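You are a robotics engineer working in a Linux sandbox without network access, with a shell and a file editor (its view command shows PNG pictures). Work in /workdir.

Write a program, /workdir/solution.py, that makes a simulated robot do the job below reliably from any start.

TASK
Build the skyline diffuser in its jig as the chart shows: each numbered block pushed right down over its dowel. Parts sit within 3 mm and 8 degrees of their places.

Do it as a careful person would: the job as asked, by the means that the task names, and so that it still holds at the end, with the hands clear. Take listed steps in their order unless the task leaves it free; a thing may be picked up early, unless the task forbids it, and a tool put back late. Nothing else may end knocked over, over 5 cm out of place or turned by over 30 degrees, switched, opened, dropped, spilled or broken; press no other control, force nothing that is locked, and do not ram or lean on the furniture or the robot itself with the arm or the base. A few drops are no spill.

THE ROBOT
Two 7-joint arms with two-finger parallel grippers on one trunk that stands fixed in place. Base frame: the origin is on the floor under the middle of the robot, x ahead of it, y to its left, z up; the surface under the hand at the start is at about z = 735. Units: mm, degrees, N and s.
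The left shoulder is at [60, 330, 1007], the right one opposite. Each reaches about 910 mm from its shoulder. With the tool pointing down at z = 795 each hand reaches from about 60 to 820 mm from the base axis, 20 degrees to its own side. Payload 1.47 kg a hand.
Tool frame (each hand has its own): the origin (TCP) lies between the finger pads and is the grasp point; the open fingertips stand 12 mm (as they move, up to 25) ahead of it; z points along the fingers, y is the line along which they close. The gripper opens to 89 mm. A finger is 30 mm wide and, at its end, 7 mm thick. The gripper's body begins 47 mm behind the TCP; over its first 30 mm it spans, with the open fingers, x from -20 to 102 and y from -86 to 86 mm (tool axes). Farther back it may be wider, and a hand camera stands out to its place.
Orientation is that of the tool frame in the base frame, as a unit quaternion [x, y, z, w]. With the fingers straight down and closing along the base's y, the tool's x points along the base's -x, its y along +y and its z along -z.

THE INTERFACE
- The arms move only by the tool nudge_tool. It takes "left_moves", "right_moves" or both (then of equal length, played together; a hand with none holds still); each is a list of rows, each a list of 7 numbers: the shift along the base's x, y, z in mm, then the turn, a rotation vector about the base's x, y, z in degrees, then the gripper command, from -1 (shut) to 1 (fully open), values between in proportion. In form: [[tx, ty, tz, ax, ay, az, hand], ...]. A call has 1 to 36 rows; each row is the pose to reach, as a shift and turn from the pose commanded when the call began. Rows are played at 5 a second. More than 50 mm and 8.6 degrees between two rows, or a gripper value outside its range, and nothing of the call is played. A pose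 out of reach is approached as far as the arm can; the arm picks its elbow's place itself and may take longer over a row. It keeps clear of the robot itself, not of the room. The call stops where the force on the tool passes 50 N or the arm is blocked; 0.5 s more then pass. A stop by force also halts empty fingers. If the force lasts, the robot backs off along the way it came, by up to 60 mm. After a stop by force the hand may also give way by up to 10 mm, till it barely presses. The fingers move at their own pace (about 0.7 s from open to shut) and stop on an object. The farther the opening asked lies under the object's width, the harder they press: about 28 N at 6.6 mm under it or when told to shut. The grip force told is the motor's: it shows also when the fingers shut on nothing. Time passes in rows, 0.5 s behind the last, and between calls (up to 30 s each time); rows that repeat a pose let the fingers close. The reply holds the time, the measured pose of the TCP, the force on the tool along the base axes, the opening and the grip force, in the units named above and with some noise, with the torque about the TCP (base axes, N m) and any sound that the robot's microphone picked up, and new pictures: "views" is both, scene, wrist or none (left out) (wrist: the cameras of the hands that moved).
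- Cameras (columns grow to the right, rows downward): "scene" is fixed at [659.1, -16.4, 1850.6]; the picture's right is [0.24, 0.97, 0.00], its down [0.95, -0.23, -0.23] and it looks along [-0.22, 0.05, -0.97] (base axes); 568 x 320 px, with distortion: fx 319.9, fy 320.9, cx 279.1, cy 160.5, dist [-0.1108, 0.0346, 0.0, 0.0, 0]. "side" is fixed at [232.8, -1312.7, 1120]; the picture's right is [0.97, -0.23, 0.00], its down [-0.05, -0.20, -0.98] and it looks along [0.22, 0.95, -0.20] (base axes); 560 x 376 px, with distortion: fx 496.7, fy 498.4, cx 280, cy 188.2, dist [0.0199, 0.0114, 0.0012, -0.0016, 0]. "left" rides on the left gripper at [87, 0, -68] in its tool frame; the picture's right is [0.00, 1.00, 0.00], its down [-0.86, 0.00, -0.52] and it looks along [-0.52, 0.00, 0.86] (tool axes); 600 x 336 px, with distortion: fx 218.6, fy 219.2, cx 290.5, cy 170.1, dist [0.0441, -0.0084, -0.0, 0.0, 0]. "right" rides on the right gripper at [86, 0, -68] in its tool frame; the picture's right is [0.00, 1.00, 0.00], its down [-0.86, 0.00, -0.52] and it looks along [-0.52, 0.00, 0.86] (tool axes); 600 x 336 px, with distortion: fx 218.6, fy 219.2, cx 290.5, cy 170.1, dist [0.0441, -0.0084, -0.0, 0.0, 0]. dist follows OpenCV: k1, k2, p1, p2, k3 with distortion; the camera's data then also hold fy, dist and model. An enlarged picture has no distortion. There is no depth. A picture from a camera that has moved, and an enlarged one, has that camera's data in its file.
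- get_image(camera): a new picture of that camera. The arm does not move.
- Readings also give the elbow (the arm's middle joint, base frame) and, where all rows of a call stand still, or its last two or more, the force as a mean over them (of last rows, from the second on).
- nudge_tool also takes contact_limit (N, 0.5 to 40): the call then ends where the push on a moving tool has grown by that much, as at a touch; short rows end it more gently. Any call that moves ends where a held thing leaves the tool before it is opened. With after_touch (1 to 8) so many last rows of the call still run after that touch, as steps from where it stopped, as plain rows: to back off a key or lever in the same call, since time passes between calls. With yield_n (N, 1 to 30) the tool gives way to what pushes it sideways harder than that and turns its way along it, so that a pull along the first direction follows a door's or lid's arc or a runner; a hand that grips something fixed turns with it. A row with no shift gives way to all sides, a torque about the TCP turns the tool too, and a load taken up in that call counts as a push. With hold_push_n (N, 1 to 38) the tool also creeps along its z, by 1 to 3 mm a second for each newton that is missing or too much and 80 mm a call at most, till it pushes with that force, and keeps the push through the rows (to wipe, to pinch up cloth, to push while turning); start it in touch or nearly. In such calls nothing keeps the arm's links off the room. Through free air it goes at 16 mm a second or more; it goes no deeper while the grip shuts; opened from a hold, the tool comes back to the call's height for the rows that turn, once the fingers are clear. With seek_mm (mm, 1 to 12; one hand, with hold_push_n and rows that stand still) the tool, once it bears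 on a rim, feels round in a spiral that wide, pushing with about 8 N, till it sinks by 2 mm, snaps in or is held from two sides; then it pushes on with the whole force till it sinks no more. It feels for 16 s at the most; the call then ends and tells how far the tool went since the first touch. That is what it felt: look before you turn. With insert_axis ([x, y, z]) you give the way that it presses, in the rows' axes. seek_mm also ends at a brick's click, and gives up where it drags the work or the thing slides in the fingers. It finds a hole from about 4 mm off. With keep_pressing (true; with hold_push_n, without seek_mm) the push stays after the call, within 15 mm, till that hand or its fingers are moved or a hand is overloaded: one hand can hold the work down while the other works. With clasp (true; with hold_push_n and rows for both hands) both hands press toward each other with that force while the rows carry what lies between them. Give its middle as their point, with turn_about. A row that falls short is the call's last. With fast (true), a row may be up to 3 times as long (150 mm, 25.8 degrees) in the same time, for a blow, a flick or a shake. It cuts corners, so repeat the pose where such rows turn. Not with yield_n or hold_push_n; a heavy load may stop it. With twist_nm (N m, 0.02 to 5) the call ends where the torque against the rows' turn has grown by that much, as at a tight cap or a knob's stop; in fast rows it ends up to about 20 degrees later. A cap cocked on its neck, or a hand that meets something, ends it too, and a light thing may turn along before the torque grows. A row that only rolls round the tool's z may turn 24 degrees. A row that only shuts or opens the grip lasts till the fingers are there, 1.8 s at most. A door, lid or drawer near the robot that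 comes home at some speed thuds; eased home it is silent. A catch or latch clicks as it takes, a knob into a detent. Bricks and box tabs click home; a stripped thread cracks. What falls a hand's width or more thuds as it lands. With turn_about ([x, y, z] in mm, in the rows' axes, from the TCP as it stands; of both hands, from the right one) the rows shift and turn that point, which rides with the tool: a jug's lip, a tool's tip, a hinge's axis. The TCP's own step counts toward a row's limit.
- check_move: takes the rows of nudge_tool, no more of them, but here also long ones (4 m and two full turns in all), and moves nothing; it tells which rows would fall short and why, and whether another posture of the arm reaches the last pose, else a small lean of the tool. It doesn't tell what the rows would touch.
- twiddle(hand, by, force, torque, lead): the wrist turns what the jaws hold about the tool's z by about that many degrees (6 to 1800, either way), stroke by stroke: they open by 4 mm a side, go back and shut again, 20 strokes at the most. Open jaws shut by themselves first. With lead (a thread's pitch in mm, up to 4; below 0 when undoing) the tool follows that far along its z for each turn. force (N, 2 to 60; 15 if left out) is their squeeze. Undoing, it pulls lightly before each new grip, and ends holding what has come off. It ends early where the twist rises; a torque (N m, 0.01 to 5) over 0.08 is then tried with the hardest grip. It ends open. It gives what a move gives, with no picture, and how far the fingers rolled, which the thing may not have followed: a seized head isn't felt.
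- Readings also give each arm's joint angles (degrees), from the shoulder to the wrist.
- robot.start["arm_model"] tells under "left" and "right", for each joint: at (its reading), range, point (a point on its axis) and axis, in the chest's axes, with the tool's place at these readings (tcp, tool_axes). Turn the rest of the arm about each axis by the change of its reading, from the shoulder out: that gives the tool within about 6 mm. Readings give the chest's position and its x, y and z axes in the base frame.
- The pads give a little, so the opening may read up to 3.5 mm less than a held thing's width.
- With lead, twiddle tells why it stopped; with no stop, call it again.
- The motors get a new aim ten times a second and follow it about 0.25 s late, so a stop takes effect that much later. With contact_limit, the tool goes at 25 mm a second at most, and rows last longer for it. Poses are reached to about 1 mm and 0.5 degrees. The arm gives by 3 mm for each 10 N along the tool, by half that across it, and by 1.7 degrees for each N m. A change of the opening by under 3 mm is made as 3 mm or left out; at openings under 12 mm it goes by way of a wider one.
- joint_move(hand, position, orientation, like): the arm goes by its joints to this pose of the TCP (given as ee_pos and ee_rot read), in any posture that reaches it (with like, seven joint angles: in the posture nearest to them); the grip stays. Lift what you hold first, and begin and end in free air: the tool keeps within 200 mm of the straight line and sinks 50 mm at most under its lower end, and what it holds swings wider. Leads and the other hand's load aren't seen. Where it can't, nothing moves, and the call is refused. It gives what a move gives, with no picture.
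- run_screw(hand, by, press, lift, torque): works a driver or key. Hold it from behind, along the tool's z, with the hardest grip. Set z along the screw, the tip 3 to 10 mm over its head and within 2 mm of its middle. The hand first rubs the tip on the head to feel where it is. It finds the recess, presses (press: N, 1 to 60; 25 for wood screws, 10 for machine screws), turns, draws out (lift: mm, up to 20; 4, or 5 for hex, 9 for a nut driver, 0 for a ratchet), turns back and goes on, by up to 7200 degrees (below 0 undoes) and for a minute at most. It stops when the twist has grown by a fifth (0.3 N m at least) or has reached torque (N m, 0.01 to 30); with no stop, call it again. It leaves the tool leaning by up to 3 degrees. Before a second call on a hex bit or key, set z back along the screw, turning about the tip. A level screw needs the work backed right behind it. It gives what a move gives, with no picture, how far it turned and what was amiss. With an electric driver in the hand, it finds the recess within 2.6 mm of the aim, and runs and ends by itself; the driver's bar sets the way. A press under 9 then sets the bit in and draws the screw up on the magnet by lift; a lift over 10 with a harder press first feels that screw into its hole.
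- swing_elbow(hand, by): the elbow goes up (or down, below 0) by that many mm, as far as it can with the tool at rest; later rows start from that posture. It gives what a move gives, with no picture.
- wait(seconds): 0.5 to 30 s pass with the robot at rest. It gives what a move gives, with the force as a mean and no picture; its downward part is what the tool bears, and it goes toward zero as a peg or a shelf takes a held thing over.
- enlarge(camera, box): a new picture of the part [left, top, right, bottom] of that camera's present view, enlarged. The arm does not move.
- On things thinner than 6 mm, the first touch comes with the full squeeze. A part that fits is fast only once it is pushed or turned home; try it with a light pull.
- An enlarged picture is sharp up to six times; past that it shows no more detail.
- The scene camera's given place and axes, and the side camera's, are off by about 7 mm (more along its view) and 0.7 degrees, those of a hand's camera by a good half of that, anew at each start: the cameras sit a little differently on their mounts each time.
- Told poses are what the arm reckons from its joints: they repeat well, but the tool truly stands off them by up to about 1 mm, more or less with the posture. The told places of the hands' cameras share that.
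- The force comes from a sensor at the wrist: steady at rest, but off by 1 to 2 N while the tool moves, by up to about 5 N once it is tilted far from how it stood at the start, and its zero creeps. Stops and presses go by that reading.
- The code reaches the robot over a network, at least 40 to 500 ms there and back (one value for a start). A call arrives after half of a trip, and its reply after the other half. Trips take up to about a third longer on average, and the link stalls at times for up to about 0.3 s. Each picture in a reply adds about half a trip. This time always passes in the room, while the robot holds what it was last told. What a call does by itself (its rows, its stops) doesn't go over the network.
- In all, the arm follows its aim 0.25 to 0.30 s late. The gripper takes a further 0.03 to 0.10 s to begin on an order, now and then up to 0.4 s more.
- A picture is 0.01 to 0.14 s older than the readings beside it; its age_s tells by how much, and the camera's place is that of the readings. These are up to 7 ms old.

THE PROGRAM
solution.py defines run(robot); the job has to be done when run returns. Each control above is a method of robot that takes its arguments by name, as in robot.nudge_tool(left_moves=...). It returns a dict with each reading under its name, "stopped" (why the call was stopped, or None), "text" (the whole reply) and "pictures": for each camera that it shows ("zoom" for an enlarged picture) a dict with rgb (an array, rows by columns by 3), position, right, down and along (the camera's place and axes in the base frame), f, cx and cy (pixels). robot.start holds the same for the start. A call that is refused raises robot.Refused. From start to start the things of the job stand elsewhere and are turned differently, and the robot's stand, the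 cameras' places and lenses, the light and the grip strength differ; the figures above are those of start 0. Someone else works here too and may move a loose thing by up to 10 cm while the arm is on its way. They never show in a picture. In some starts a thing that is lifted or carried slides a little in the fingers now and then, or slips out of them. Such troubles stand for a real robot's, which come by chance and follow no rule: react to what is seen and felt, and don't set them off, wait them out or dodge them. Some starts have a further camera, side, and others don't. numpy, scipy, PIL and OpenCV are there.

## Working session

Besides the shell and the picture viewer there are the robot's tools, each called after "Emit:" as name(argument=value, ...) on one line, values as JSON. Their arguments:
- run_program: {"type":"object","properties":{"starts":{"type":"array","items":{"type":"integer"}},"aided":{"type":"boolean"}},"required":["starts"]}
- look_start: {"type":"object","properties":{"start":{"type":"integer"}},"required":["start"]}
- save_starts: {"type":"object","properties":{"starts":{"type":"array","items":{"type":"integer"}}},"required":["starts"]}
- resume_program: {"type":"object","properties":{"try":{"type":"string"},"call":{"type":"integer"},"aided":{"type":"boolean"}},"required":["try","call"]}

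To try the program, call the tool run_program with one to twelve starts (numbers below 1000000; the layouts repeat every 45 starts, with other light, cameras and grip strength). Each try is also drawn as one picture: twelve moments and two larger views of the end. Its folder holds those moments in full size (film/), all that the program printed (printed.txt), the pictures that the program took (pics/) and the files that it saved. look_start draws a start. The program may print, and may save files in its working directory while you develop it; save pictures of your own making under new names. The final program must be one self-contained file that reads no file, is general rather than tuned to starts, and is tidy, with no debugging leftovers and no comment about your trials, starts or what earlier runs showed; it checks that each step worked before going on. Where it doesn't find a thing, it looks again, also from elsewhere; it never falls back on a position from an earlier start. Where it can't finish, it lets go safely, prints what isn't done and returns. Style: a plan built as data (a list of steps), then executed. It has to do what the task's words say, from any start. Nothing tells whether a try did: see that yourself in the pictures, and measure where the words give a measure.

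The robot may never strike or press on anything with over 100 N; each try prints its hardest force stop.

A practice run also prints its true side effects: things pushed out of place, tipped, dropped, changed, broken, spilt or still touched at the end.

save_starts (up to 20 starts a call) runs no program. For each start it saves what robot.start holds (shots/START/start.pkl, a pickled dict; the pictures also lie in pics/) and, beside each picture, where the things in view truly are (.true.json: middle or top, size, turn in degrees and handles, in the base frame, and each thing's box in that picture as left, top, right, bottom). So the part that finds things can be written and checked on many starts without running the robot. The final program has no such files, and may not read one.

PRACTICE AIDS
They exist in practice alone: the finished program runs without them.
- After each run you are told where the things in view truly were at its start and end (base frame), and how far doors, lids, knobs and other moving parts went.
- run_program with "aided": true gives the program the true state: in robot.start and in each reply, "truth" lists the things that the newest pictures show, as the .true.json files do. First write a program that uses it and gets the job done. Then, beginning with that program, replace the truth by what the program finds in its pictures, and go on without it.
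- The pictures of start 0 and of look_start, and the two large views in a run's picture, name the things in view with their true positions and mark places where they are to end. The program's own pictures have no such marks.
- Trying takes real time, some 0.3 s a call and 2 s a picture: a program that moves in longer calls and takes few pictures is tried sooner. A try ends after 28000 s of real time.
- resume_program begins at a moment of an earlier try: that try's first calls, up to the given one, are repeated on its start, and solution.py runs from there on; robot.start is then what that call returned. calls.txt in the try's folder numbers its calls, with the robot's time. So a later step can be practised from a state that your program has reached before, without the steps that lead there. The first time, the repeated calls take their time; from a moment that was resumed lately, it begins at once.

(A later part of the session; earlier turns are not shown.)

```bash
cd /workdir; cat src/10_core.py src/50_room.py src/60_plan.py
```

```text
"""Builds the skyline diffuser: each numbered block goes over its dowel, as the chart shows.

Units are mm, degrees and N. A pose is a 4 x 4 matrix in the base frame. A block's own frame
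lies in its middle, with z toward its number. The board's frame lies on its top, in the middle
of the dowels, with x away from the brass plate.
"""
import contextlib
import copy
import itertools
from collections import Counter, namedtuple

import cv2
import numpy as np
from scipy.optimize import least_squares
from scipy.spatial.transform import Rotation

HANDS = ("left", "right")
NUMBERS = range(1, 13)
TABLE = 735.0
BLOCK_WIDTH = 40.0
BOARD_THICKNESS = 12.0
DOWEL_HEIGHT = 12.0
DOWEL_PITCH = 42.0
# Row by row from the back, each from the left: the order in which the chart is read.
DOWELS = np.array([[(1 - row) * DOWEL_PITCH, (1.5 - column) * DOWEL_PITCH, 0.0]
                   for row in range(3) for column in range(4)])
UP = np.array([0.0, 0.0, 1.0])
FULLY_OPEN = 89.0
OPENING = 58.0


class Trouble(Exception):
    """A step could not be done."""


# ---------------------------------------------------------------------------- geometry

def height_of(number):
    return 20.0 + 10.0 * number


def half_size(number):
    return np.array([BLOCK_WIDTH, BLOCK_WIDTH, height_of(number)]) / 2


def frame(position=(0, 0, 0), turn=(0, 0, 0)):
    """The pose with this position and rotation vector."""
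    pose = np.eye(4)
    pose[:3, :3] = Rotation.from_rotvec(np.array(turn, float), degrees=True).as_matrix()
    pose[:3, 3] = position
    return pose


def turn_of(matrix):
    return Rotation.from_matrix(matrix[..., :3, :3]).as_rotvec(degrees=True)


def apply(pose, points):
    return np.asarray(points, float) @ pose[:3, :3].T + pose[:3, 3]


def inverse(pose):
    return np.linalg.inv(pose)


def shifted(pose, shift):
    moved = np.array(pose)
    moved[..., :3, 3] += shift
    return moved


def at_height(pose, z):
    return shifted(pose, UP * (z - pose[2, 3]))


def length(vectors):
    return np.linalg.norm(vectors, axis=-1)


def unit(vectors):
    return vectors / np.maximum(length(vectors), 1e-9)[..., None]


def wrap(angle, period=360.0):
    return (angle + period / 2) % period - period / 2


def bearing(vectors):
    return np.degrees(np.arctan2(vectors[..., 1], vectors[..., 0]))


def lean_of(pose):
    """How far the z of a pose leans from the vertical."""
    return np.degrees(np.arccos(np.clip(pose[2, 2], -1, 1)))


def difference(a, b):
    """Distance and angle between two poses."""
    return length(a[:3, 3] - b[:3, 3]), length(turn_of(a @ inverse(b)))


FINGERS_DOWN = frame(turn=(180, 0, 0))


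def tool_pose(position, heading, tilt):
    """Fingers down and camera toward `heading`; a tilt swings the fingers toward the camera."""
    return frame(position, UP * heading) @ FINGERS_DOWN @ frame(turn=(0, tilt, 0))


def heading_of(poses):
    """The turn of tool poses about the vertical, whatever their tilt."""
    quaternion = Rotation.from_matrix((poses @ FINGERS_DOWN)[..., :3, :3]).as_quat()
    return wrap(2 * np.degrees(np.arctan2(quaternion[..., 2], quaternion[..., 3])))


def raised(tool, height):
    """A tool pose drawn back upward, in the plane between its fingers."""
    return shifted(tool, unit(UP - tool[2, 1] * tool[:3, 1]) * height)


# ---------------------------------------------------------------------------- the arms

PLAIN_JOINTS = [0, -40, 0, 135, 0, 70, 0]


class Stopped(Trouble):
    """A move through free air ended early."""


class Arm:
    """One arm with its gripper. It keeps track of the pose that it was last told."""

    def __init__(self, robot, side):
        self.robot, self.side = robot, side
        self.sign = 1 if side == "left" else -1
        self.shoulder = np.add(robot.start["chest position"],
                               robot.start["arm_model"][side]["point"][0])
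        self.note(robot.start)
        self.aim = self.pose
        self.opening = self.width
        self.lens = robot.start["pictures"][side]
        self.mount = inverse(self.pose) @ camera_pose(self.lens)
        self.mount_error = np.eye(4)
        self.board = None
        self.sightings = []
        self.failures = []

    def note(self, reply):
        self.pose = frame(reply[self.side + "_ee_pos"])
        self.pose[:3, :3] = Rotation.from_quat(reply[self.side + "_ee_rot"]).as_matrix()
        self.width = reply[self.side + "_gripper_width"]
        self.joints = np.array(reply[self.side + "_joint angles"])

    @property
    def holds_block(self):
        return self.opening == 0 and abs(self.width - BLOCK_WIDTH) < 3

    @property
    def wound(self):
        """Whether the elbow has drifted far aside, or the wrist has turned over."""
        return abs(self.joints[[0, 2, 4]]).max() > 75 or self.joints[5] < -45

    def outward(self, poses):
        return bearing(poses[..., :3, 3] - self.shoulder)

    def twist(self, poses):
        """The camera's side against the arm's own direction: about the last joint's angle."""
        return wrap(heading_of(poses) - self.outward(poses))

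    def line(self, start, end, pace):
        """Poses from start to end, `pace` apart, that keep off the end stop of the last joint."""
        headings = [self.outward(pose) + self.twist(pose) for pose in (start, end)]
        if abs(self.twist(start)) > 150:
            headings[0] += 360 * round((self.sign * self.joints[6] - self.twist(start)) / 360)
        if difference(start, end)[1] < 30:
            headings[1] = headings[0] + wrap(headings[1] - headings[0])
        ends = [np.r_[pose[:3, 3], heading, turn_of(inverse(tool_pose(0, heading, 0)) @ pose)]
                for pose, heading in zip((start, end), headings)]
        change = ends[1] - ends[0]
        turn = abs(change[3]) + length(change[4:])
        count = int(np.ceil(max(length(change[:3]) / pace, turn / 7.5, 1)))
        return [tool_pose(v[:3], v[3], 0) @ frame(turn=v[4:])
                for v in np.linspace(ends[0], ends[1], count + 1)[1:]]

    def route(self, corners, pace=40):
        """Poses from the present aim through the corners, with a pause at each."""
        poses = []
        for start, end in zip([self.aim] + corners, corners):
            if max(difference(start, end)) > 0.05:
                poses += self.line(start, end, pace) + [end]
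        return poses or [corners[-1]]

    def rows(self, poses):
        grip = float(np.clip(2 * self.opening / FULLY_OPEN - 1, -1, 1))
        return {self.side + "_moves": [
            [*(pose[:3, 3] - self.aim[:3, 3]).tolist(),
             *turn_of(pose @ inverse(self.aim)).tolist(), grip] for pose in poses]}

    def can_follow(self, corners):
        poses = self.route(corners)
        spread = np.linspace(0, len(poses) - 1, min(len(poses), 36)).round().astype(int)
        reply = self.robot.check_move(**self.rows([poses[index] for index in spread]))
        return "fall short" not in reply["text"]

    def play(self, poses, **options):
        """Goes through the poses. Returns why the robot stopped short, or None."""
        while poses:
            batch = list(itertools.takewhile(lambda pose: difference(pose, self.aim)[1] < 160,
                                             poses[:36]))
            poses = poses[len(batch):]
            reply = self.robot.nudge_tool(**self.rows(batch), views="none", **options)
            self.note(reply)
            if reply["stopped"]:
                self.aim = self.pose
                return reply["stopped"]
            self.aim = batch[-1]
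        return None

    def go(self, *corners, pace=40):
        """Moves through free air."""
        for route in (corners, corners[-1:]):
            stopped = self.play(self.route(list(route), pace))
            if stopped:
                raise Stopped(stopped)
            off, angle = difference(self.pose, self.aim)
            if off < 1.3 and angle < 1:
                error = turn_of(self.pose @ inverse(self.aim))
                self.aim = (frame(0.7 * self.aim[:3, 3] + 0.3 * self.pose[:3, 3], 0.3 * error)
                            @ shifted(self.aim, -self.aim[:3, 3]))
                return
            self.aim = self.pose
        if off > 4 or angle > 3:
            raise Stopped(f"the {self.side} hand fell short by {off:.0f} mm")

    def unwind(self, pose):
        """Goes to a pose by the joints, into a plain posture. Returns whether that worked."""
        try:
            reply = self.robot.joint_move(
                hand=self.side, position=pose[:3, 3].tolist(), like=PLAIN_JOINTS,
                orientation=Rotation.from_matrix(pose[:3, :3]).as_quat().tolist())
        except self.robot.Refused:
            return False
        self.note(reply)
        self.aim = self.pose
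        return not reply["stopped"]

    def set_opening(self, opening):
        self.opening = opening
        self.play([self.aim] * 2)


# ---------------------------------------------------------------------------- keeping clear

FINGERTIP = 24.0
PAD_HALF_WIDTH = 16.0
WRIST_BACK, WRIST_OFFSET, REACH = 247.0, 76.0, 632.0
MOST_TWIST, MOST_LEAN = 135.0, 62.0
CLEARANCE = 5.0
AWAY = frame(-UP * 1000)


def box(x, y, z):
    """A box, as the matrix that maps the cube of side 2 onto it."""
    limits = np.sort(np.array([x, y, z], float))
    return frame(limits.mean(1)) @ np.diag([*np.ptp(limits, axis=1) / 2, 1])


def block_box(number, margin=0.0):
    return np.diag([*half_size(number) + margin, 1])


FINGERS = np.array([box((-x, x), (side * 20, side * y), z) for side in (-1, 1) for x, y, z in (
    (PAD_HALF_WIDTH, OPENING / 2 + 7, (-17, FINGERTIP)), (8.5, OPENING / 2 + 14, (-17, 16)),
    (15, 50, (-47, -17)), (7, 64, (-47, -29)), (7, 78, (-60, -38)))])
BODY = np.array([box((-24, 30), (-53, 53), (-100, -47)), box((-39, 39), (-52, 52), (-160, -100)),
                 box((-58, -33), (-18, 18), (-122, -82)), box((76, 110), (-18, 18), (-100, -64)),
                 box((36, 85), (-8, 8), (-128, -88)), box((-40, 40), (-40, 40), (-260, -155))])
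HAND = np.concatenate([FINGERS, BODY])
SHUT_HAND = np.array([box((-16, 16), (-15, 15), (-17, 25)), box((-15, 15), (-40, 40), (-47, -17)),
                      box((-7, 7), (-70, 70), (-60, -30)), *BODY])
# In the board's frame: the board and the corners of its jig; behind them the signs that lean
# out over the table, and their props.
BOARD = box((-92, 70), (-93, 93), (-BOARD_THICKNESS, 0))
CORNERS = np.array([
    box((x * across - 11, x * 101 - 11), (y * along, y * 113), (-BOARD_THICKNESS, 1))
    for x in (-1, 1) for y in (-1, 1) for across, along in ((51, 93), (81, 63))])
SIGNS = np.array([frame((362, 0, -12), (0, -29, 0)) @ box((0, 20), (-900, 900), (0, 308)),
                  box((155, 600), (-900, -505), (-12, 263))])
PROPS = np.array([frame((186, y, -12), (0, 17, 0)) @ box((0, 130), (-7, 7), (0, 230))
                  for y in (113, 366)])


def overlaps(ours, theirs):
    """For each of their boxes, whether one of ours cuts it."""
    apart = ours[:, None, :3, 3] - theirs[:, :3, 3]
    spans = abs(ours[:, None, :3, :3]).sum(-1) + abs(theirs[:, :3, :3]).sum(-1)
    i, j = np.nonzero((abs(apart) < spans).all(-1))
    a, b = ours[i, :3, :3].swapaxes(1, 2), theirs[j, :3, :3].swapaxes(1, 2)
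    axes = unit(np.hstack([a, b, np.cross(a[:, :, None], b[:, None]).reshape(-1, 9, 3)]))
    spans = abs(axes @ np.hstack([a, b]).swapaxes(1, 2)).sum(-1)
    cut = (abs(axes @ apart[i, j, :, None])[..., 0] <= spans + 0.01).all(1)
    return np.isin(range(len(theirs)), j[cut])


def wrists(arm, poses):
    """Where the wrist's middle lies for tool poses, and the way to it from the tool's axis."""
    along = poses[:, :3, 2]
    back = poses[:, :3, 3] - WRIST_BACK * along
    inward = unit(np.cross(along, np.cross(arm.shoulder - 200 * UP - back, along)))
    return back + WRIST_OFFSET * inward, inward


def stretch(arm, poses):
    return length(wrists(arm, np.array(poses))[0] - arm.shoulder).max()


def reaches(arm, pose):
    return (lean_of(pose @ FINGERS_DOWN) < MOST_LEAN and abs(arm.twist(pose)) < MOST_TWIST
            and stretch(arm, [pose]) < REACH)


def arm_boxes(arm, poses, parts=HAND):
    """The boxes that the hand, the wrist and the forearm fill at these tool poses."""
    poses = np.array(poses)
    middle, inward = wrists(arm, poses)
    to_elbow = unit(arm.shoulder + 60 * UP - middle)
    limbs = []
    for centre, way, other, halves in (
            (middle - inward * WRIST_OFFSET / 2, inward, poses[:, :3, 2], (98, 60, 60, 1)),
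            (middle + to_elbow * 150, to_elbow, UP, (150, 55, 55, 1))):
        across = unit(np.cross(other, way))
        limb = np.tile(np.eye(4), (len(poses), 1, 1))
        limb[:, :3] = np.dstack([way, across, np.cross(way, across), centre])
        limbs.append(limb * halves)
    return np.concatenate([(poses[:, None] @ parts).reshape(-1, 4, 4), *limbs])


def column(pose, height):
    """Poses on the way up from a tool pose."""
    return [raised(pose, z) for z in np.linspace(0, height, int(height / 15) + 2)]


class Room:
    """What stands on the table: the fixed things, and the blocks where they were last seen."""

    def __init__(self, board, chart):
        self.board = board
        self.table = box((-2000, 2000), (-2000, 2000), (0, TABLE - 2))
        self.chart = chart @ box((-150, 275), (-170, 175), (-10, 0))
        self.fixed = np.array([
            shifted(self.table, UP * 6),
            board @ box((-111, 91), (-113, 113), (-BOARD_THICKNESS, 4)),
            board @ box((-49, 49), (-70, 70), (0, DOWEL_HEIGHT + 2)),
            chart @ box((-160, 285), (-220, 185), (-200, 14)), *board @ SIGNS, *board @ PROPS])
        self.blocks = {}
        self.seated = set()
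        self.spots = []
        self.drags = Counter()
        self.clearance = CLEARANCE

    def mark_spots(self):
        """Notes places to put a block aside, within the area that the blocks take up."""
        own = apply(inverse(self.board), [pose[:3, 3] for pose in self.blocks.values()])
        low, high = own.min(0), own.max(0)
        self.spots = [apply(self.board, (x, y, -BOARD_THICKNESS))
                      for x in np.linspace(low[0], high[0], 8)
                      for y in np.linspace(low[1], high[1], 21)]

    @property
    def missing(self):
        return [number for number in NUMBERS if number not in self.blocks]

    def forget(self, numbers):
        self.blocks = {number: pose for number, pose in self.blocks.items()
                       if number in self.seated or number not in numbers}

    def changed(self, poses):
        """The room as it would be with some blocks elsewhere."""
        room = copy.copy(self)
        room.blocks = {**self.blocks, **poses}
        return room

    def without(self, numbers):
        return self.changed(dict.fromkeys(numbers, AWAY))

    def floors(self, point):
        """The heights on which a block may stand under a point."""
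        if (abs(apply(inverse(self.board), point)[:2] + (11, 0)) > (100, 112)).any():
            return np.array([TABLE])
< truncated lines 390-421 >
...rm, poses, parts), self.obstacles(number)).any()

    def admits(self, arm, tool, number, parts=HAND):
        """Whether the hand can come straight down to this pose at a block."""
        return reaches(arm, tool) and self.is_clear(arm, column(tool, 150), number, parts)

    def under_sign(self, number):
        return overlaps(shifted(self.blocks[number], UP * 160) @ block_box(number)[None],
                        self.board @ SIGNS).any()

    def has_room(self, number, pose):
        """Whether a block can come straight down to this pose without meeting a loose one."""
        shaft = np.array([shifted(pose, UP * z) @ block_box(number, 2) for z in range(0, 200, 25)])
        return not any(overlaps(shaft, (other_pose @ block_box(other))[None]).any()
                       for other, other_pose in self.blocks.items()
                       if other != number and other not in self.seated)

    def hides(self, number, eye):
        """Whether other blocks hide a block's disc from this point."""
        rim = apply(self.blocks[number], RIM * 1.2 + UP * height_of(number) / 2)
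        points = np.linspace(np.broadcast_to(eye, rim.shape), rim, 40)
        return any((abs(apply(inverse(pose), points)) < half_size(other) + 3).all(-1).any()
                   for other, pose in self.blocks.items() if other != number)

    def way(self, arm, start, end, number=None, held=None, slack=0.0):
        """The corners of the lowest free way, up, across and down; `held` is the load's pose."""
        obstacles = self.obstacles(number, margin=12)
        parts, lowest = HAND, min(start[2, 3], end[2, 3])
        if held is not None:
            parts = np.concatenate([HAND, [held @ block_box(number, 5 - slack)]])
            lowest = max(start[2, 3], end[2, 3]) + 28
        for z in np.arange(lowest, 1130, 8 - slack):
            up, over = (at_height(pose, max(z, pose[2, 3])) for pose in (start, end))
            across = [up] + arm.line(up, over, 15)
            if stretch(arm, across) > max(REACH, stretch(arm, [start])) + 2 + slack:
                return None
            if not overlaps(arm_boxes(arm, across, parts), obstacles).any():
                return [up, over, end]
        return None


# ---------------------------------------------------------------------------- choosing moves

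TILTS = (0, 15, -15, 30, -30, 45, -45, 60)
DEPTHS = {34: 0, 24: 7, 15: 25}     # how far the fingers reach under a block's top, and its cost
HOVER = 80.0
DRAWN_BACK = frame(-UP * HOVER)
EYE = (87, 0, -68)
MOST_COST, MOST_DRAGS = 190, 5
QUARTERS = [frame(turn=UP * angle) for angle in (0, 90, 180, 270)]
# How a block may be put down on its way to its seat, from the last stage back: upright, lying
# with its number toward the robot, and lying as it comes from standing on its head.
STAGES = [[frame(turn=UP * yaw) @ frame(turn=(0, pitch, 0)) for yaw in yaws] for pitch, yaws in (
    (0, (0, 45)), (90, (180, 135, -135, 90, -90)), (90, (90, -90, 45, -45, 0)))]

# `grip` is the tool's pose in the block's frame, `goal` the block's pose when it is let go.
# The `manner` is to carry it, to pull it by one end, or to wipe it along under shut fingertips.
Take = namedtuple("Take", "cost arm grip manner", defaults=["carry"])
Move = namedtuple("Move", "cost number arm grip goal manner", defaults=["carry"])
SHAPES = {"pull": HAND, "wipe": SHUT_HAND}
# What a block in a tight place may call for: less clearance from the others, dragging it out,
# and taking seated blocks off their dowels again.
Means = namedtuple("Means", "clearance drags unseat", defaults=[(), False])
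MEANS = (Means(CLEARANCE), Means(2), Means(0), Means(2, ["pull"]), Means(0, ["pull"]),
         Means(2, ["pull", "wipe"]), Means(0, ["pull", "wipe"]),
         Means(2, unseat=True), Means(0, ["pull", "wipe"], unseat=True))


def grips(number, pose):
    """The ways to take a block from above, as it stands or lies: each with its cost."""
    for rest in AXIS_TURNS:
        if lean_of(pose @ rest) > 55 or abs(rest[2, 1]) > 0.5:
            continue
        half_length, _, half_height = abs(half_size(number) @ rest[:3, :3])
        for tilt, depth in itertools.product(TILTS, DEPTHS):
            ahead, under = abs(frame(turn=(0, tilt, 0))[::2, ::2]) @ (PAD_HALF_WIDTH, FINGERTIP / 2)
            offsets = [0, half_length - 18, 18 - half_length] if half_length > 21 else [0]
            if half_length < 21 and abs(tilt) >= 30:
                offsets.append(np.sign(tilt) * (half_length - ahead - 6.5))
            for offset in offsets:
                grip = (rest @ tool_pose((offset, 0, half_height - depth + under), 0, tilt)
                        @ frame((0, 0, -FINGERTIP / 2)))
                if not overlaps(grip @ BODY, block_box(number, 3)[None]).any():
                    cost = DEPTHS[depth] + abs(tilt - 5) / 4 + 20 * (tilt > 45) + abs(offset) / 5
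                    yield cost, grip


def strain(arm, tool):
    """The cost of a tool pose that is near the limits of the arm, or has failed before."""
    failures = sum(distance < 25 and angle < 10 for distance, angle
                   in (difference(tool, failed) for failed in arm.failures))
    return (100 * failures + max(abs(arm.twist(tool)) - 90, 0) / 6
            + max(abs(stretch(arm, [tool]) - 430) - 130, 0) / 5)


def shows_disc(grip, number):
    """Whether the hand's camera faces the disc of the block that it holds."""
    return unit(apply(grip, EYE) - UP * height_of(number) / 2)[2] > 0.25


def takes(room, arms, number):
    """The ways in which a block can be taken where it is."""
    pose, options = room.blocks[number], []
    if room.under_sign(number):
        return options
    for (cost, grip), arm in itertools.product(grips(number, pose), arms):
        tool = pose @ grip
        if room.admits(arm, tool, number) and stretch(arm, [raised(tool, HOVER)]) < REACH:
            blind = any(room.hides(number, apply(raised(tool, z), EYE)) for z in (0, HOVER))
            options.append(Take(cost + strain(arm, tool) + 40 * blind, arm, grip))
    return options


def best_move(room, number, options, place):
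    """The cheapest of the takes that can also put the block in a place, with any side ahead."""
    start = room.blocks[number]
    moves = [Move(cost + strain(arm, goal @ grip) + difference(start, goal)[1] / 40,
                  number, arm, grip, goal)
             for goal in place @ QUARTERS for cost, arm, grip, _ in options
             if reaches(arm, goal @ grip)]
    for move in sorted(moves, key=lambda move: move.cost):
        if room.admits(move.arm, move.goal @ move.grip, number) and room.way(
                move.arm, start @ move.grip, move.goal @ move.grip, number, inverse(move.grip)):
            return move
    return None


def free_places(room, number, rests):
    """Poses on the free table for a block that is turned as one of `rests`, the best first."""
    others = [pose[:2, 3] for other, pose in room.blocks.items() if other != number]
    obstacles = room.obstacles(number)[1:]
    places = []
    for spot, (rank, rest) in itertools.product(room.spots, enumerate(rests)):
        place = shifted(rest, spot + UP * (abs(rest[2, :3]) @ half_size(number)))
        if not overlaps(place @ block_box(number, 20)[None], obstacles).any():
            elbow_room = min([length(spot[:2] - other) for other in others] + [150])
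            way = length(spot[:2] - room.blocks[number][:2, 3])
            places.append((way / 4 + abs(spot[0] - 480) / 3 - elbow_room + 8 * rank, rank, place))
    chosen = []
    for _, rank, place in sorted(places, key=lambda entry: entry[0]):
        if all(rank != other_rank or length((place - other)[:3, 3]) > 60
               for other_rank, other in chosen):
            chosen.append((rank, place))
    return [place for _, place in chosen]


def aside_move(room, number, options, rests, helps):
    """A move to a free place on the table, such that `helps` holds for the room after it."""
    options = [option for option in options if any(
        lean_of(rest @ quarter @ option.grip @ FINGERS_DOWN) < MOST_LEAN
        for rest in rests for quarter in QUARTERS)]
    places = free_places(room, number, rests) if options else []
    moves = (best_move(room, number, options, place) for place in places)
    return next((move for move in itertools.islice(filter(None, moves), 8)
                 if move.cost < MOST_COST and helps(room.changed({number: move.goal}))), None)


def own_move(room, arms, number, seat, stages=len(STAGES)):
    """The next move of a block toward its seat: straight there, or to where it is taken anew."""
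    options, move = takes(room, arms, number), None
    if lean_of(room.blocks[number]) < 4:
        move = best_move(room, number, [option for option in options
                                        if shows_disc(option.grip, number)], seat)
    for stage, rests in enumerate(STAGES[:stages]):
        if move and move.cost < MOST_COST:
            return move
        move = aside_move(room, number, options, rests,
                          lambda after: own_move(after, arms, number, seat, stage))
    return move if move and move.cost < MOST_COST else None


def presses(room, arm, number):
    """The ways to set shut fingertips on top of a block that lies low: each with its cost."""
    pose = room.blocks[number]
    for rest in AXIS_TURNS:
        half_length, _, half_height = abs(half_size(number) @ rest[:3, :3])
        if lean_of(pose @ rest) > 30 or abs(rest[2, 1]) > 0.5 or half_height > 25:
            continue
        point = apply(pose @ rest, (half_length - 10, 0, half_height))
        for twist, tilt in itertools.product(range(-120, 121, 30), (0, 20, 45, 60)):
            tool = (tool_pose(point, bearing(point - arm.shoulder) + twist, tilt)
                    @ frame((15 * (tilt > 0), 0, -25)))
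            yield 45 + tilt / 4, inverse(pose) @ tool


def holds(room, arms, number, manners):
    """The ways in which a hand can get at a block, along its fingers, to drag it."""
    pose, options = room.blocks[number], []
    for arm, manner in itertools.product(arms, manners):
        for cost, grip in grips(number, pose) if manner == "pull" else presses(room, arm, number):
            way_in = np.linspace(pose @ grip @ DRAWN_BACK, pose @ grip, 6)
            if (reaches(arm, way_in[-1]) and room.admits(arm, way_in[0], number, SHAPES[manner])
                    and room.is_clear(arm, way_in, number, SHAPES[manner])):
                options.append(Take(cost + strain(arm, way_in[-1]), arm, grip, manner))
    return options


def best_drag(room, number, options, ends, place):
    """The cheapest drag of a block to one of some poses, on its way to a place."""
    start, moves = room.blocks[number], []
    for end, (cost, arm, grip, manner) in itertools.product(ends, options):
        way, rest_of_way = (end - start)[:3, 3], (place - end)[:3, 3]
        leads = unit(start[:3, :3] @ apply(grip, (0, 0, FINGERTIP))) @ unit(way)
        moves.append(Move(cost + length(way) / 10 + length(rest_of_way) / 6 - 10 * leads,
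                          number, arm, grip, end, manner))
    for move in sorted(moves, key=lambda move: move.cost):
        track, shape = np.linspace(start, move.goal, 15) @ move.grip, SHAPES[move.manner]
        if (move.cost < MOST_COST and room.admits(move.arm, track[-1], number, shape)
                and room.is_clear(move.arm, [*track, track[-1] @ DRAWN_BACK], number, shape)):
            return move
    return None


def drag_move(room, arms, number, manners, helps):
    """A drag toward a free place, straight or round a corner, such that `helps` holds there."""
    options = holds(room, arms, number, manners) if room.drags[number] < MOST_DRAGS else []
    if not options:
        return None
    start = room.blocks[number]
    down = at_height(start, TABLE + abs(start[2, :3]) @ half_size(number))
    ring = [shifted(down, distance * frame(turn=UP * angle)[:3, 0])
            for distance in (60, 120, 180, 240) for angle in range(0, 360, 10)]
    stops = [stop for stop in ring if room.can_slide(number, start, stop)]
    places = free_places(room, number, [shifted(start, -start[:3, 3])])
    for straight, place in itertools.product((True, False), places):
        ends = ([place] * room.can_slide(number, start, place) if straight
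                else [stop for stop in stops if room.can_slide(number, stop, place)])
        if ends and helps(room.changed({number: place})):
            move = best_drag(room, number, options, ends, place)
            if move:
                return move
    return None


def direct_move(room, arms, number, seat, means):
    """The next move of a block toward its seat, if there is room for it and the hand there."""
    def onward(after):
        return own_move(after, arms, number, seat)

    there = room.changed({number: seat})
    seatable = room.has_room(number, seat) and any(
        shows_disc(option.grip, number) for option in takes(there, arms, number))
    return seatable and (onward(room) or drag_move(room, arms, number, means.drags, onward))


def removable(room, arms, numbers):
    """Whether these blocks can be taken away, one after the other."""
    for number in numbers:
        if takes(room, arms, number):
            return removable(room.without([number]), arms, numbers - {number})
    return not numbers


def clearing_move(room, arms, number, seat, means):
    """A move of one of the fewest blocks that leave another one no room."""
    def frees(after, others):
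        return direct_move(after.without(others), arms, number, seat, means)

    def distance(other):
        return min(length((room.blocks[other] - pose)[:2, 3]) for pose in (start, seat))

    start = room.blocks[number]
    loose = sorted(set(room.blocks) - room.seated - {number}, key=distance)
    seated = sorted(room.seated, key=lambda other: difference(room.blocks[other], start)[0])
    near = loose[:2] + seated[:6] if means.unseat else loose[:5]
    for count in (1, 2, 3, 4) if frees(room, near) else ():
        for others in map(set, itertools.combinations(near, count)):
            if not (removable(room, arms, others) and frees(room, others)):
                continue
            for other, rests in itertools.product(others, STAGES):
                move = aside_move(room, other, takes(room, arms, other), rests,
                                  lambda after: frees(after, others - {other}))
                if move:
                    return move
    return None


def next_move(room, arms, number, seat):
    """The next move for a block, by the gentlest means that will do, or None."""
    for means in MEANS:
        room.clearance = means.clearance
        move = (direct_move(room, arms, number, seat, means)
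                or clearing_move(room, arms, number, seat, means))
        if move:
            if means != MEANS[0]: print("  MEANS", tuple(means))  # DEBUG
            return move
    return None
```

```bash
cd /workdir; cat src/70_job.py
```

```text
# ---------------------------------------------------------------------------- the job

SAFE_HEIGHT = 1060.0
# Camera places: x and y from the board's middle (y to the arm's own side), z and the tilt.
TABLE_STATIONS = (((-90, 280, 1150, 31), (60, 280, 1150, 31)),
                  ((-20, 60, 1150, 31), (-20, 440, 1150, 31), (-200, 150, 1120, 31)))
CHART_STATIONS = ((40, 190, 1150, 43), (-40, 190, 1150, 55), (-90, 120, 1130, 60),
                  (-40, 330, 1150, 55))


class Load:
    """A block in a hand: its pose in the tool's frame, and that of its disc as last seen."""

    def __init__(self, arm, number, held):
        self.arm, self.number, self.held = arm, number, held
        self.disc = held @ frame(UP * height_of(number) / 2)

    @property
    def pose(self):
        return self.arm.pose @ self.held

    def rise(self, goal):
        return self.pose[2, 3] - goal[2, 3]

    def tool_for(self, pose):
        return pose @ inverse(self.held)

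    def sight(self):
        """A close look at the block: the picture, and its disc or None."""
        for margin in (8, 28):
            view = photograph(self.arm, top_corners(self.number, self.pose, margin))
            disc = held_disc(view, self.number, self.held)
            if disc:
                break
        return view, disc

    def check(self):
        """Makes sure that the block is still held, and follows any slide in the fingers."""
        if not self.arm.holds_block:
            raise Stopped(f"block {self.number} left the fingers")
        if not shows_disc(inverse(self.held), self.number):
            return
        view, disc = self.sight()
        if disc is None:
            print("  disc not seen")  # DEBUG
            return
        now = inverse(view.tool) @ disc.pose
        angle = np.degrees(np.cross(self.disc[:3, 2], now[:3, 2])[1])
        if length((now - self.disc)[:3, 3]) > 0.8 or abs(angle) > 1:
            print(f"  slid {(now - self.disc)[:3, 3].round(1)} {angle:.1f}")  # DEBUG
            self.held = (frame(now[:3, 3] * (1, 0, 1), (0, angle, 0))
                         @ frame(self.disc[:3, 3] * (-1, 0, -1)) @ self.held)
            self.disc = now


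class Job:
    def __init__(self, robot):
        self.arms = [Arm(robot, side) for side in HANDS]
        self.board = None
        self.room = None
        self.seats = {}
        self.ranges = {}
        self.misread = Counter()

    # ---- getting about

    def crossing(self, arm, end):
        """The corners of a way for an empty hand."""
        z = max(arm.aim[2, 3], end[2, 3])
        return ((self.room and self.room.way(arm, arm.aim, end, slack=6))
                or [at_height(arm.aim, z), at_height(end, z), end])

    def park(self, arm):
        """Takes a hand to its resting place, and the arm into a plain posture."""
        rest = tool_pose((330, arm.sign * 430, SAFE_HEIGHT + 20), 0, 15)
        if difference(arm.aim, rest)[0] > 5:
            arm.play(arm.route(self.crossing(arm, rest)))
        if abs(arm.joints - PLAIN_JOINTS).max() > 25 and arm.pose[2, 3] > SAFE_HEIGHT - 50:
            print("unwind", arm.side, arm.joints.round())  # DEBUG
            any(arm.unwind(shifted(rest, (x, 0, x / 4))) for x in (0, 100, 60, 140))
        if difference(arm.pose, rest)[0] > 2:
            arm.aim = arm.pose
            arm.go(*self.crossing(arm, rest))

    def travel(self, arm, end, onward=()):
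        """Takes an empty hand to a pose, if the arm can get there and on through `onward`."""
        for other in self.arms:
            if other is not arm:
                self.park(other)
        if arm.wound or not arm.can_follow([*self.crossing(arm, end), *onward]):
            self.park(arm)
            if not arm.can_follow([*self.crossing(arm, end), *onward]):
                print("cannot follow", arm.side, end[:3, 3].round())  # DEBUG
                return False
        arm.go(*self.crossing(arm, end))
        return True

    def visit(self, stations):
        """Takes the hands' cameras to places over the table, and yields their pictures."""
        for arm, (x, y, z, tilt) in stations:
            eye = at_height(self.board, z)[:3, 3] + (x, arm.sign * y, 0)
            if self.travel(arm, camera_at(arm, eye, 0, tilt)):
                yield photograph(arm)

    def clear_hands(self):
        for arm in self.arms:
            arm.opening = OPENING
            self.park(arm)

    # ---- finding things

    def find_board(self):
        for (x, y), arm in itertools.product(((480, 300), (560, 180), (420, 180), (620, 320)),
                                             self.arms):
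            if self.travel(arm, tool_pose((x, arm.sign * y, SAFE_HEIGHT), 0, 31)):
                self.board = find_board(photograph(arm))
                if self.board is not None:
                    return
        raise Trouble("the board was not found")

    def calibrate(self, arm):
        """Looks at the dowels from two sides, and from nearer as the hand rolls about its axis."""
        for tilt, distance in ((24, 205), (16, 230), (30, 240)):
            aimed = tool_pose(self.board[:3, 3], arm.outward(self.board), tilt)
            for aside, back, roll in ((100, 80, 0), (-100, 80, 0), (0, 0, -100), (0, 0, 0),
                                      (0, 0, 100)):
                if not self.travel(arm, aimed @ frame((0, aside * arm.sign, -distance - back),
                                                      UP * roll * arm.sign)):
                    continue
                view = photograph(arm, apply(self.board, DOWELS * (1.7, 1.4, 0)))
                pixels = dowel_pixels(view, self.board)
                if pixels is not None:
                    arm.sightings.append(Sighting(True, np.eye(4), 0.5 if back else 0.25,
                                                  DOWEL_MIDDLES, [view], [pixels]))
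            if len(arm.sightings) >= 5:
                calibrate(arm, self.board)
                self.board = arm.board
                print(arm.side, "board", arm.board[:3, 3].round(1), turn_of(arm.board).round(2), "mount", arm.mount_error[:3, 3].round(1), turn_of(arm.mount_error).round(2))  # DEBUG
                return
        raise Trouble(f"the {arm.side} hand's camera did not make out the dowels")

    def read_chart(self):
        for view in self.visit((arm, station) for station in CHART_STATIONS
                               for arm in self.arms[::-1]):
            chart = read_chart(view)
            if chart:
                numbers, pose = chart
                self.seats = {number: frame(dowel + UP * height_of(number) / 2)
                              for number, dowel in zip(numbers, DOWELS)}
                self.room = Room(self.board, pose)
                return
        raise Trouble("the chart could not be read")

    def look(self, view):
        """Notes where the upright blocks in a picture are. Returns their discs by number."""
        room, seen = self.room, {}
        for disc in upright_blocks(view, white_outlines(view)):
            number, top = disc.number, disc.pose[:3, 3]
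            away = length(top - view.eye)
            level = room.top_level(number, top)
            if abs(level - top[2]) > 3 + 0.05 * away or (self.misread[number] > 1 and away > 200):
                continue
            pose = frame(view.on_level(view.project(top), level) - UP * height_of(number) / 2,
                         UP * bearing(disc.pose[:3, 0]))
            seen[number] = disc
            known = room.blocks.get(number, AWAY)
            moved = difference(known, pose)[0]
            if number in room.seated and moved < 30:
                continue
            if moved > 4 + 0.04 * away or away < 1.2 * self.ranges.get(number, np.inf):
                if 15 < moved < 1000: print("moved", number, known[:3, 3].round(), pose[:3, 3].round(), round(away))  # DEBUG
                room.blocks[number], self.ranges[number] = pose, away
                room.seated.discard(number)
        return seen

    def find_blocks(self):
        """Looks over the table until every block is accounted for."""
        room, views, seen = self.room, [], set()
        if not room.missing:
            return
        for view in self.visit((arm, station) for stations in TABLE_STATIONS
                               for arm in self.arms[::-1] for station in stations):
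            views.append(view)
            seen |= set(self.look(view))
            if not room.missing:
                break
        if room.missing:
            room.forget(set(NUMBERS) - seen)
        while room.missing:
            self.find_fallen(views)
        if not room.spots:
            room.mark_spots()

    def look_around(self, point):
        """Pictures of a place from above, and from all sides that a camera can get to."""
        views = []
        sides = [frame(turn=UP * angle)[:3, 0] for angle in range(0, 360, 60)] + [0 * UP]
        for arm in sorted(self.arms, key=lambda arm: length(arm.shoulder - point)):
            for index, side in enumerate(sides):
                tool = None if side is None else viewpoint(self.room, arm, point, side)
                if tool is not None and self.travel(arm, tool):
                    views.append(photograph(arm, point + CUBE * (100, 100, 40)))
                    sides[index] = None
        return views

    def find_fallen(self, views):
        """Finds one of the missing blocks by its outline, whichever way it lies."""
        room, count = self.room, len(self.room.missing)
        clues = [clue_from(view, room) for view in views]
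        for near in likely_places(clues, room)[:4]:
            close = self.look_around(near)
            views += close
            for view in close:
                self.look(view)
            if len(room.missing) < count:
                return
            found = close and fallen_block([clue_from(view, room) for view in close], room, near)
            if found:
                room.blocks[found.number] = found.pose
                self.ranges.pop(found.number, None)
                return
        raise Trouble(f"blocks {room.missing} were not found")

    def confirm(self, arm, number):
        """Looks closely at a block, and forgets it if it isn't there. Returns picture and disc."""
        room, pose = self.room, self.room.blocks[number]
        self.ranges.pop(number, None)
        readable = lean_of(pose) < 4 and not room.hides(number, apply(arm.pose, EYE))
        view = photograph(arm, top_corners(number, pose, 12) if readable
                          else apply(pose @ block_box(number, 40), CUBE))
        disc = self.look(view).get(number)
        trusted = self.misread[number] > 2
        if disc is None and not trusted and (readable or not stands_as_known(view, room, number)):
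            print("  not confirmed", number)  # DEBUG
            room.forget([number])
            self.misread[number] += 1
        return view, disc

    # ---- handling blocks

    def take(self, move):
        """Grips a block. Returns the load, or None if things are not as they were planned."""
        number, arm, room = move.number, move.arm, self.room
        planned = room.blocks[number]
        grasp = planned @ move.grip
        way = room.way(arm, grasp, move.goal @ move.grip, number, inverse(move.grip))
        if not self.travel(arm, raised(grasp, HOVER), [grasp, *way]):
            arm.failures += [grasp, move.goal @ move.grip]
            return None
        self.look(photograph(arm))
        if difference(room.blocks[number], planned)[0] > 12:
            return None
        above = self.confirm(arm, number)
        pose = room.blocks.get(number, AWAY)
        grasp = pose @ move.grip
        distance, angle = difference(pose, planned)
        if distance > 12 or angle > 15 or not room.admits(arm, grasp, number):
            return None

        load = Load(arm, number, inverse(move.grip))
        watched = (above[1] is not None and shows_disc(move.grip, number)
                   and not room.hides(number, apply(grasp, EYE)))
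        arm.go(raised(grasp, 55), pace=15)
        free = not arm.play(arm.route([grasp], pace=5), contact_limit=8)
        if free and watched:
            before = load.sight()
            free = before[1] is not None and length((before[1].pose - above[1].pose)[:3, 3]) < 6
        if free:
            arm.set_opening(0)
            if arm.holds_block:
                self.misread[number] = 0
                if watched:
                    self.measure_grip(load, pose, above, before)
                return load
            arm.set_opening(OPENING)
        print("  not taken", number, free, arm.width)  # DEBUG
        arm.failures.append(grasp)
        arm.go(raised(arm.aim, HOVER), pace=20)
        if self.confirm(arm, number)[1] is None and lean_of(pose) > 4:
            room.forget([number])
        return None

    def measure_grip(self, load, pose, above, before):
        """Refines the camera's seat and the load's pose from looks at a block as it was taken."""
        arm, top = load.arm, UP * height_of(load.number) / 2
        after, disc = load.sight()
        if disc is None:
            return
        tool, in_camera = after.tool, inverse(after.pose) @ disc.pose
        rims = [view.project(seen.pose[:3, 3] + RIM)
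                for view, seen in (above, before, (after, disc))]
        centred = tool @ frame(apply(inverse(tool), disc.pose[:3, 3]) * (1, 0, 1))
        leans = lean_of(disc.pose) > 3
        on_table = abs(apply(pose, -top)[2] - TABLE) < 0.5 and not leans
        arm.sightings += [
            Sighting(False, frame(apply(pose, top)), (5, 5, 0.5 if on_table else 5), RIM,
                     [above[0], before[0]], rims[:2]),
            Sighting(False, centred, (5, 0.25, 5), RIM @ tool[:3, :3], [after], rims[2:])]
        calibrate(arm, arm.board)
        load.disc = arm.mount @ arm.mount_error @ in_camera
        axis = (disc.pose if leans else pose)[:3, 2] @ tool[:3, :3]
        held = frame(turn=(0, np.degrees(np.cross(load.held[:3, 2], axis)[1]), 0)) @ load.held
        rise = on_table * (apply(pose, top)[2] - apply(tool, load.disc[:3, 3])[2])
        middle = load.disc[:3, 3] + rise * tool[2, :3]
        load.held = shifted(held, (middle - apply(held, top)) * (1, 0, 1))

    def neighbours(self, number):
        """The heights of the seated blocks around a seat, and the way off from each."""
        tops, aways = [], []
        for other in self.room.seated:
            apart = (self.seats[number] - self.seats[other])[:3, 3] * (1, 1, 0) / DOWEL_PITCH
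            if length(apart) < 1.5:
                tops.append(height_of(other))
                aways.append(self.board[:3, :3] @ apart / (1 if length(apart) < 1.2 else 3))
        return np.array(tops), np.reshape(aways, (-1, 3))

    def insert(self, load, goal):
        """Lowers a held block past its neighbours over its dowel, and pushes it right down."""
        arm = load.arm
        tops, aways = self.neighbours(load.number)
        bias = 1.5 * np.clip(aways.sum(0), -1, 1)
        rise = min(load.rise(goal), max([*tops, 14]) + 30)
        arm.go(shifted(load.tool_for(goal), bias + UP * rise), pace=20)
        for _ in range(6):
            load.check()
            seat = load.tool_for(goal)
            corners = [shifted(seat, UP * z + (bias if z > 20 else 0))
                       for z in (load.rise(goal), 22, 16, -8) if z <= load.rise(goal)]
            arm.play(arm.route(corners, pace=5), contact_limit=12)
            if 1.5 < load.rise(goal) < DOWEL_HEIGHT + 4:
                print(f"  again from {load.rise(goal):.1f}")  # DEBUG
                arm.play(arm.route([shifted(seat, -UP * 8)], pace=3), contact_limit=15)
            if load.rise(goal) > 1.5:
                load.check()
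            if 2.5 < load.rise(goal) < DOWEL_HEIGHT + 4:
                print(f"  seek from {load.rise(goal):.1f}")  # DEBUG
                arm.play([arm.aim] * 3, hold_push_n=15, seek_mm=5, insert_axis=[0, 0, -1])
                arm.aim = arm.pose
                load.check()
            if load.rise(goal) < 2.5:
                return
            print(f"  stuck at {load.rise(goal):.1f}")  # DEBUG
            bias = bias + 1.2 * aways[abs(tops - load.rise(goal)) < 4].sum(0)
            arm.go(shifted(arm.aim, UP * 12))
        raise Stopped(f"block {load.number} did not go down over its dowel")

    def put_down(self, load, goal):
        """Lowers a held block until it touches what it is to stand on."""
        load.check()
        corners = [shifted(load.tool_for(goal), UP * z) for z in (load.rise(goal), -14)]
        load.arm.play(load.arm.route(corners, pace=4), contact_limit=5)

    def deliver(self, load, goal, lower):
        """Carries a block to a pose and lowers it. Returns whether that went as it should."""
        arm = load.arm
        way = self.room.way(arm, arm.aim, load.tool_for(goal), load.number, load.held, slack=6)
        try:
            if way:
                arm.go(*way[:2], pace=30)
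                lower(load, goal)
                return True
        except Stopped as stop:
            print(f"Block {load.number}: {stop}")
        if arm.holds_block:
            arm.failures.append(load.tool_for(goal))
        return False

    def make(self, move):
        """Carries a move out. Returns whether the block got to its goal; else it goes back."""
        number, arm, room = move.number, move.arm, self.room
        load = self.take(move)
        if load is None:
            return False
        room.seated.discard(number)
        seating = difference(move.goal, self.board @ self.seats[number])[0] < 1
        goal = arm.board @ inverse(self.board) @ move.goal if seating else move.goal
        delivered = self.deliver(load, goal, self.insert if seating else self.put_down)
        if not delivered:
            goal = room.blocks[number]
            if not (arm.holds_block and self.deliver(load, goal, self.put_down)):
                self.let_go()
                return False
        arm.set_opening(OPENING)
        room.blocks[number] = goal
        arm.go(raised(arm.aim, HOVER), pace=20)
        view, disc = self.confirm(arm, number)
        if seating and not delivered:
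            self.inspect()
        elif seating and disc is not None:
            own = inverse(goal) @ room.blocks[number]
            print(f"  {number} is off by {own[:3, 3].round(1)} {bearing(own[:3, 0]):.1f}")  # DEBUG
            if length(own[:3, 3]) < 4 and abs(bearing(own[:3, 0])) < 5:
                room.seated.add(number)
                top = self.seats[number] @ frame(UP * height_of(number) / 2)
                arm.sightings.append(Sighting(True, top, 0.6, RIM, [view],
                                              [view.project(disc.pose[:3, 3] + RIM)]))
        return delivered

    @staticmethod
    def pull(arm, start, end):
        """Grips a block, and draws it along just over the table."""
        if not arm.play(arm.route([start], pace=5), contact_limit=8):
            arm.set_opening(0)
            corners = [at_height(pose, start[2, 3] + 3) for pose in (start, end)]
            if arm.holds_block and not arm.play(arm.route(corners, pace=5), contact_limit=12):
                arm.play(arm.route([end], pace=4), contact_limit=5)
            arm.set_opening(OPENING)

    @staticmethod
    def wipe(arm, start, end):
        """Presses shut fingertips on a block, and draws it along as long as they stay on it."""
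        arm.play(arm.route([shifted(start, UP * z) for z in (7, -10)], pace=4), contact_limit=4)
        if abs(arm.pose[2, 3] - start[2, 3]) > 8:
            return
        count = int(difference(start, end)[0] / 25) + 2
        for step, pose in enumerate(np.linspace(arm.aim, end, count)):
            rows = arm.line(arm.aim, at_height(pose, arm.aim[2, 3]), 5) if step else [pose] * 12
            stopped = arm.play(rows, hold_push_n=6, insert_axis=[0, 0, -1])
            arm.aim = arm.pose
            if stopped or arm.pose[2, 3] < end[2, 3] - 12:
                return

    def drag(self, move):
        """Draws a block out of a tight place. It is then sought anew."""
        arm, room = move.arm, self.room
        start, end = room.blocks[move.number] @ move.grip, move.goal @ move.grip
        draw, arm.opening = (self.pull, OPENING) if move.manner == "pull" else (self.wipe, 0)
        arm.failures.append(start)
        if self.travel(arm, start @ DRAWN_BACK, [start, end]):
            draw(arm, start, end)
            print("  dragged to", (arm.pose - end)[:3, 3].round(1))  # DEBUG
            arm.go(arm.aim @ DRAWN_BACK, raised(arm.aim @ DRAWN_BACK, HOVER), pace=20)
            room.forget([move.number])
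            room.drags[move.number] += 1
        arm.opening = OPENING

    def let_go(self):
        """Sets down what a hand still holds and lifts the hands; loose blocks are sought anew."""
        for arm in self.arms:
            if arm.holds_block:
                arm.play(arm.route([at_height(arm.aim, TABLE)], pace=5), contact_limit=5)
                arm.set_opening(OPENING)
            if arm.aim[2, 3] < TABLE + 230:
                arm.play(arm.route([at_height(arm.aim, TABLE + 230)], pace=30))
            arm.opening = OPENING
        if self.room:
            self.room.forget(NUMBERS)

    def seat(self, last):
        """Moves blocks until this one and all shorter ones are seen to sit right down."""
        room, number = self.room, None
        for _ in range(25):
            waiting = set(range(1, last + 1)) - room.seated
            if not waiting:
                return
            self.find_blocks()
            number = number or min(waiting)
            move = next_move(room, self.arms, number, self.board @ self.seats[number])
            if move is None:
                raise Trouble(f"no way was found to bring block {number} to its dowel")
            print(f"{'move' if move.manner == 'carry' else 'DRAG ' + move.manner} {move.number} {move.arm.side} cost {move.cost:.0f} lean {lean_of(self.room.blocks[move.number] @ move.grip @ FINGERS_DOWN):.0f}>{lean_of(move.goal @ move.grip @ FINGERS_DOWN):.0f} from {self.room.blocks[move.number][:3, 3].round()} {self.room.blocks[move.number][:3, 2].round(1)} to {move.goal[:3, 3].round()} {move.goal[:3, 2].round(1)}")  # DEBUG
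            if move.manner != "carry":
                self.drag(move)
            elif self.make(move) and move.number == number:
                number = None
        raise Trouble(f"block {last} did not get down over its dowel")

    def inspect(self):
        """Looks down at each seated block. One that is no longer in its place counts as loose."""
        room, seen = self.room, {}
        for number in sorted(room.seated):
            top = apply(room.blocks[number], UP * height_of(number) / 2)
            for arm in sorted(self.arms, key=lambda arm: length(arm.shoulder - top)):
                tool = None if number in seen else viewpoint(room, arm, top, 0 * UP)
                if tool is not None and self.travel(arm, tool):
                    seen.update(self.look(photograph(arm, top + CUBE * (70, 70, 20))))
            if number in seen: own = inverse(self.board @ self.seats[number]) @ seen[number].pose; print(f"  inspect {number} {(own[:3, 3] - UP * height_of(number) / 2).round(1)} {wrap(bearing(own[:3, 0]), 90):.1f}")  # DEBUG
            if number not in seen or not self.sits(number, seen[number]):
                print("  UNSEATED", number)  # DEBUG
                room.seated.discard(number)

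    def sits(self, number, disc):
        """Whether a disc, seen from high above, is where that of a seated block has to be."""
        top = self.board @ self.seats[number] @ frame(UP * height_of(number) / 2)
        own = inverse(top) @ disc.pose
        return length(own[:3, 3]) < 8 and abs(wrap(bearing(own[:3, 0]), 90)) < 6.5

    def check_all(self):
        """Checks the finished diffuser, and seats anew what has been knocked loose."""
        self.inspect()
        self.seat(max(NUMBERS))


def run(robot):
    job = Job(robot)
    plan = [("get the hands ready", job.clear_hands, ()), ("find the board", job.find_board, ())]
    plan += [(f"set up the {arm.side} camera", job.calibrate, (arm,)) for arm in job.arms]
    plan += [("read the chart", job.read_chart, ()), ("find the blocks", job.find_blocks, ())]
    plan += [(f"seat block {number}", job.seat, (number,)) for number in NUMBERS]
    plan += [("check all blocks", job.check_all, ()), ("take the hands away", job.clear_hands, ())]

    failures = 0
    while plan and failures < 3:
        name, step, arguments = plan[0]
        try:
            step(*arguments)
            plan, failures = plan[1:], 0
        except (Trouble, robot.Refused) as trouble:
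            print(f"Could not {name}: {trouble}")
            failures += 1
            job.let_go()
    if plan:
        with contextlib.suppress(Trouble, robot.Refused):
            job.clear_hands()
        print("Not done:", ", ".join(name for name, _, _ in plan))
```

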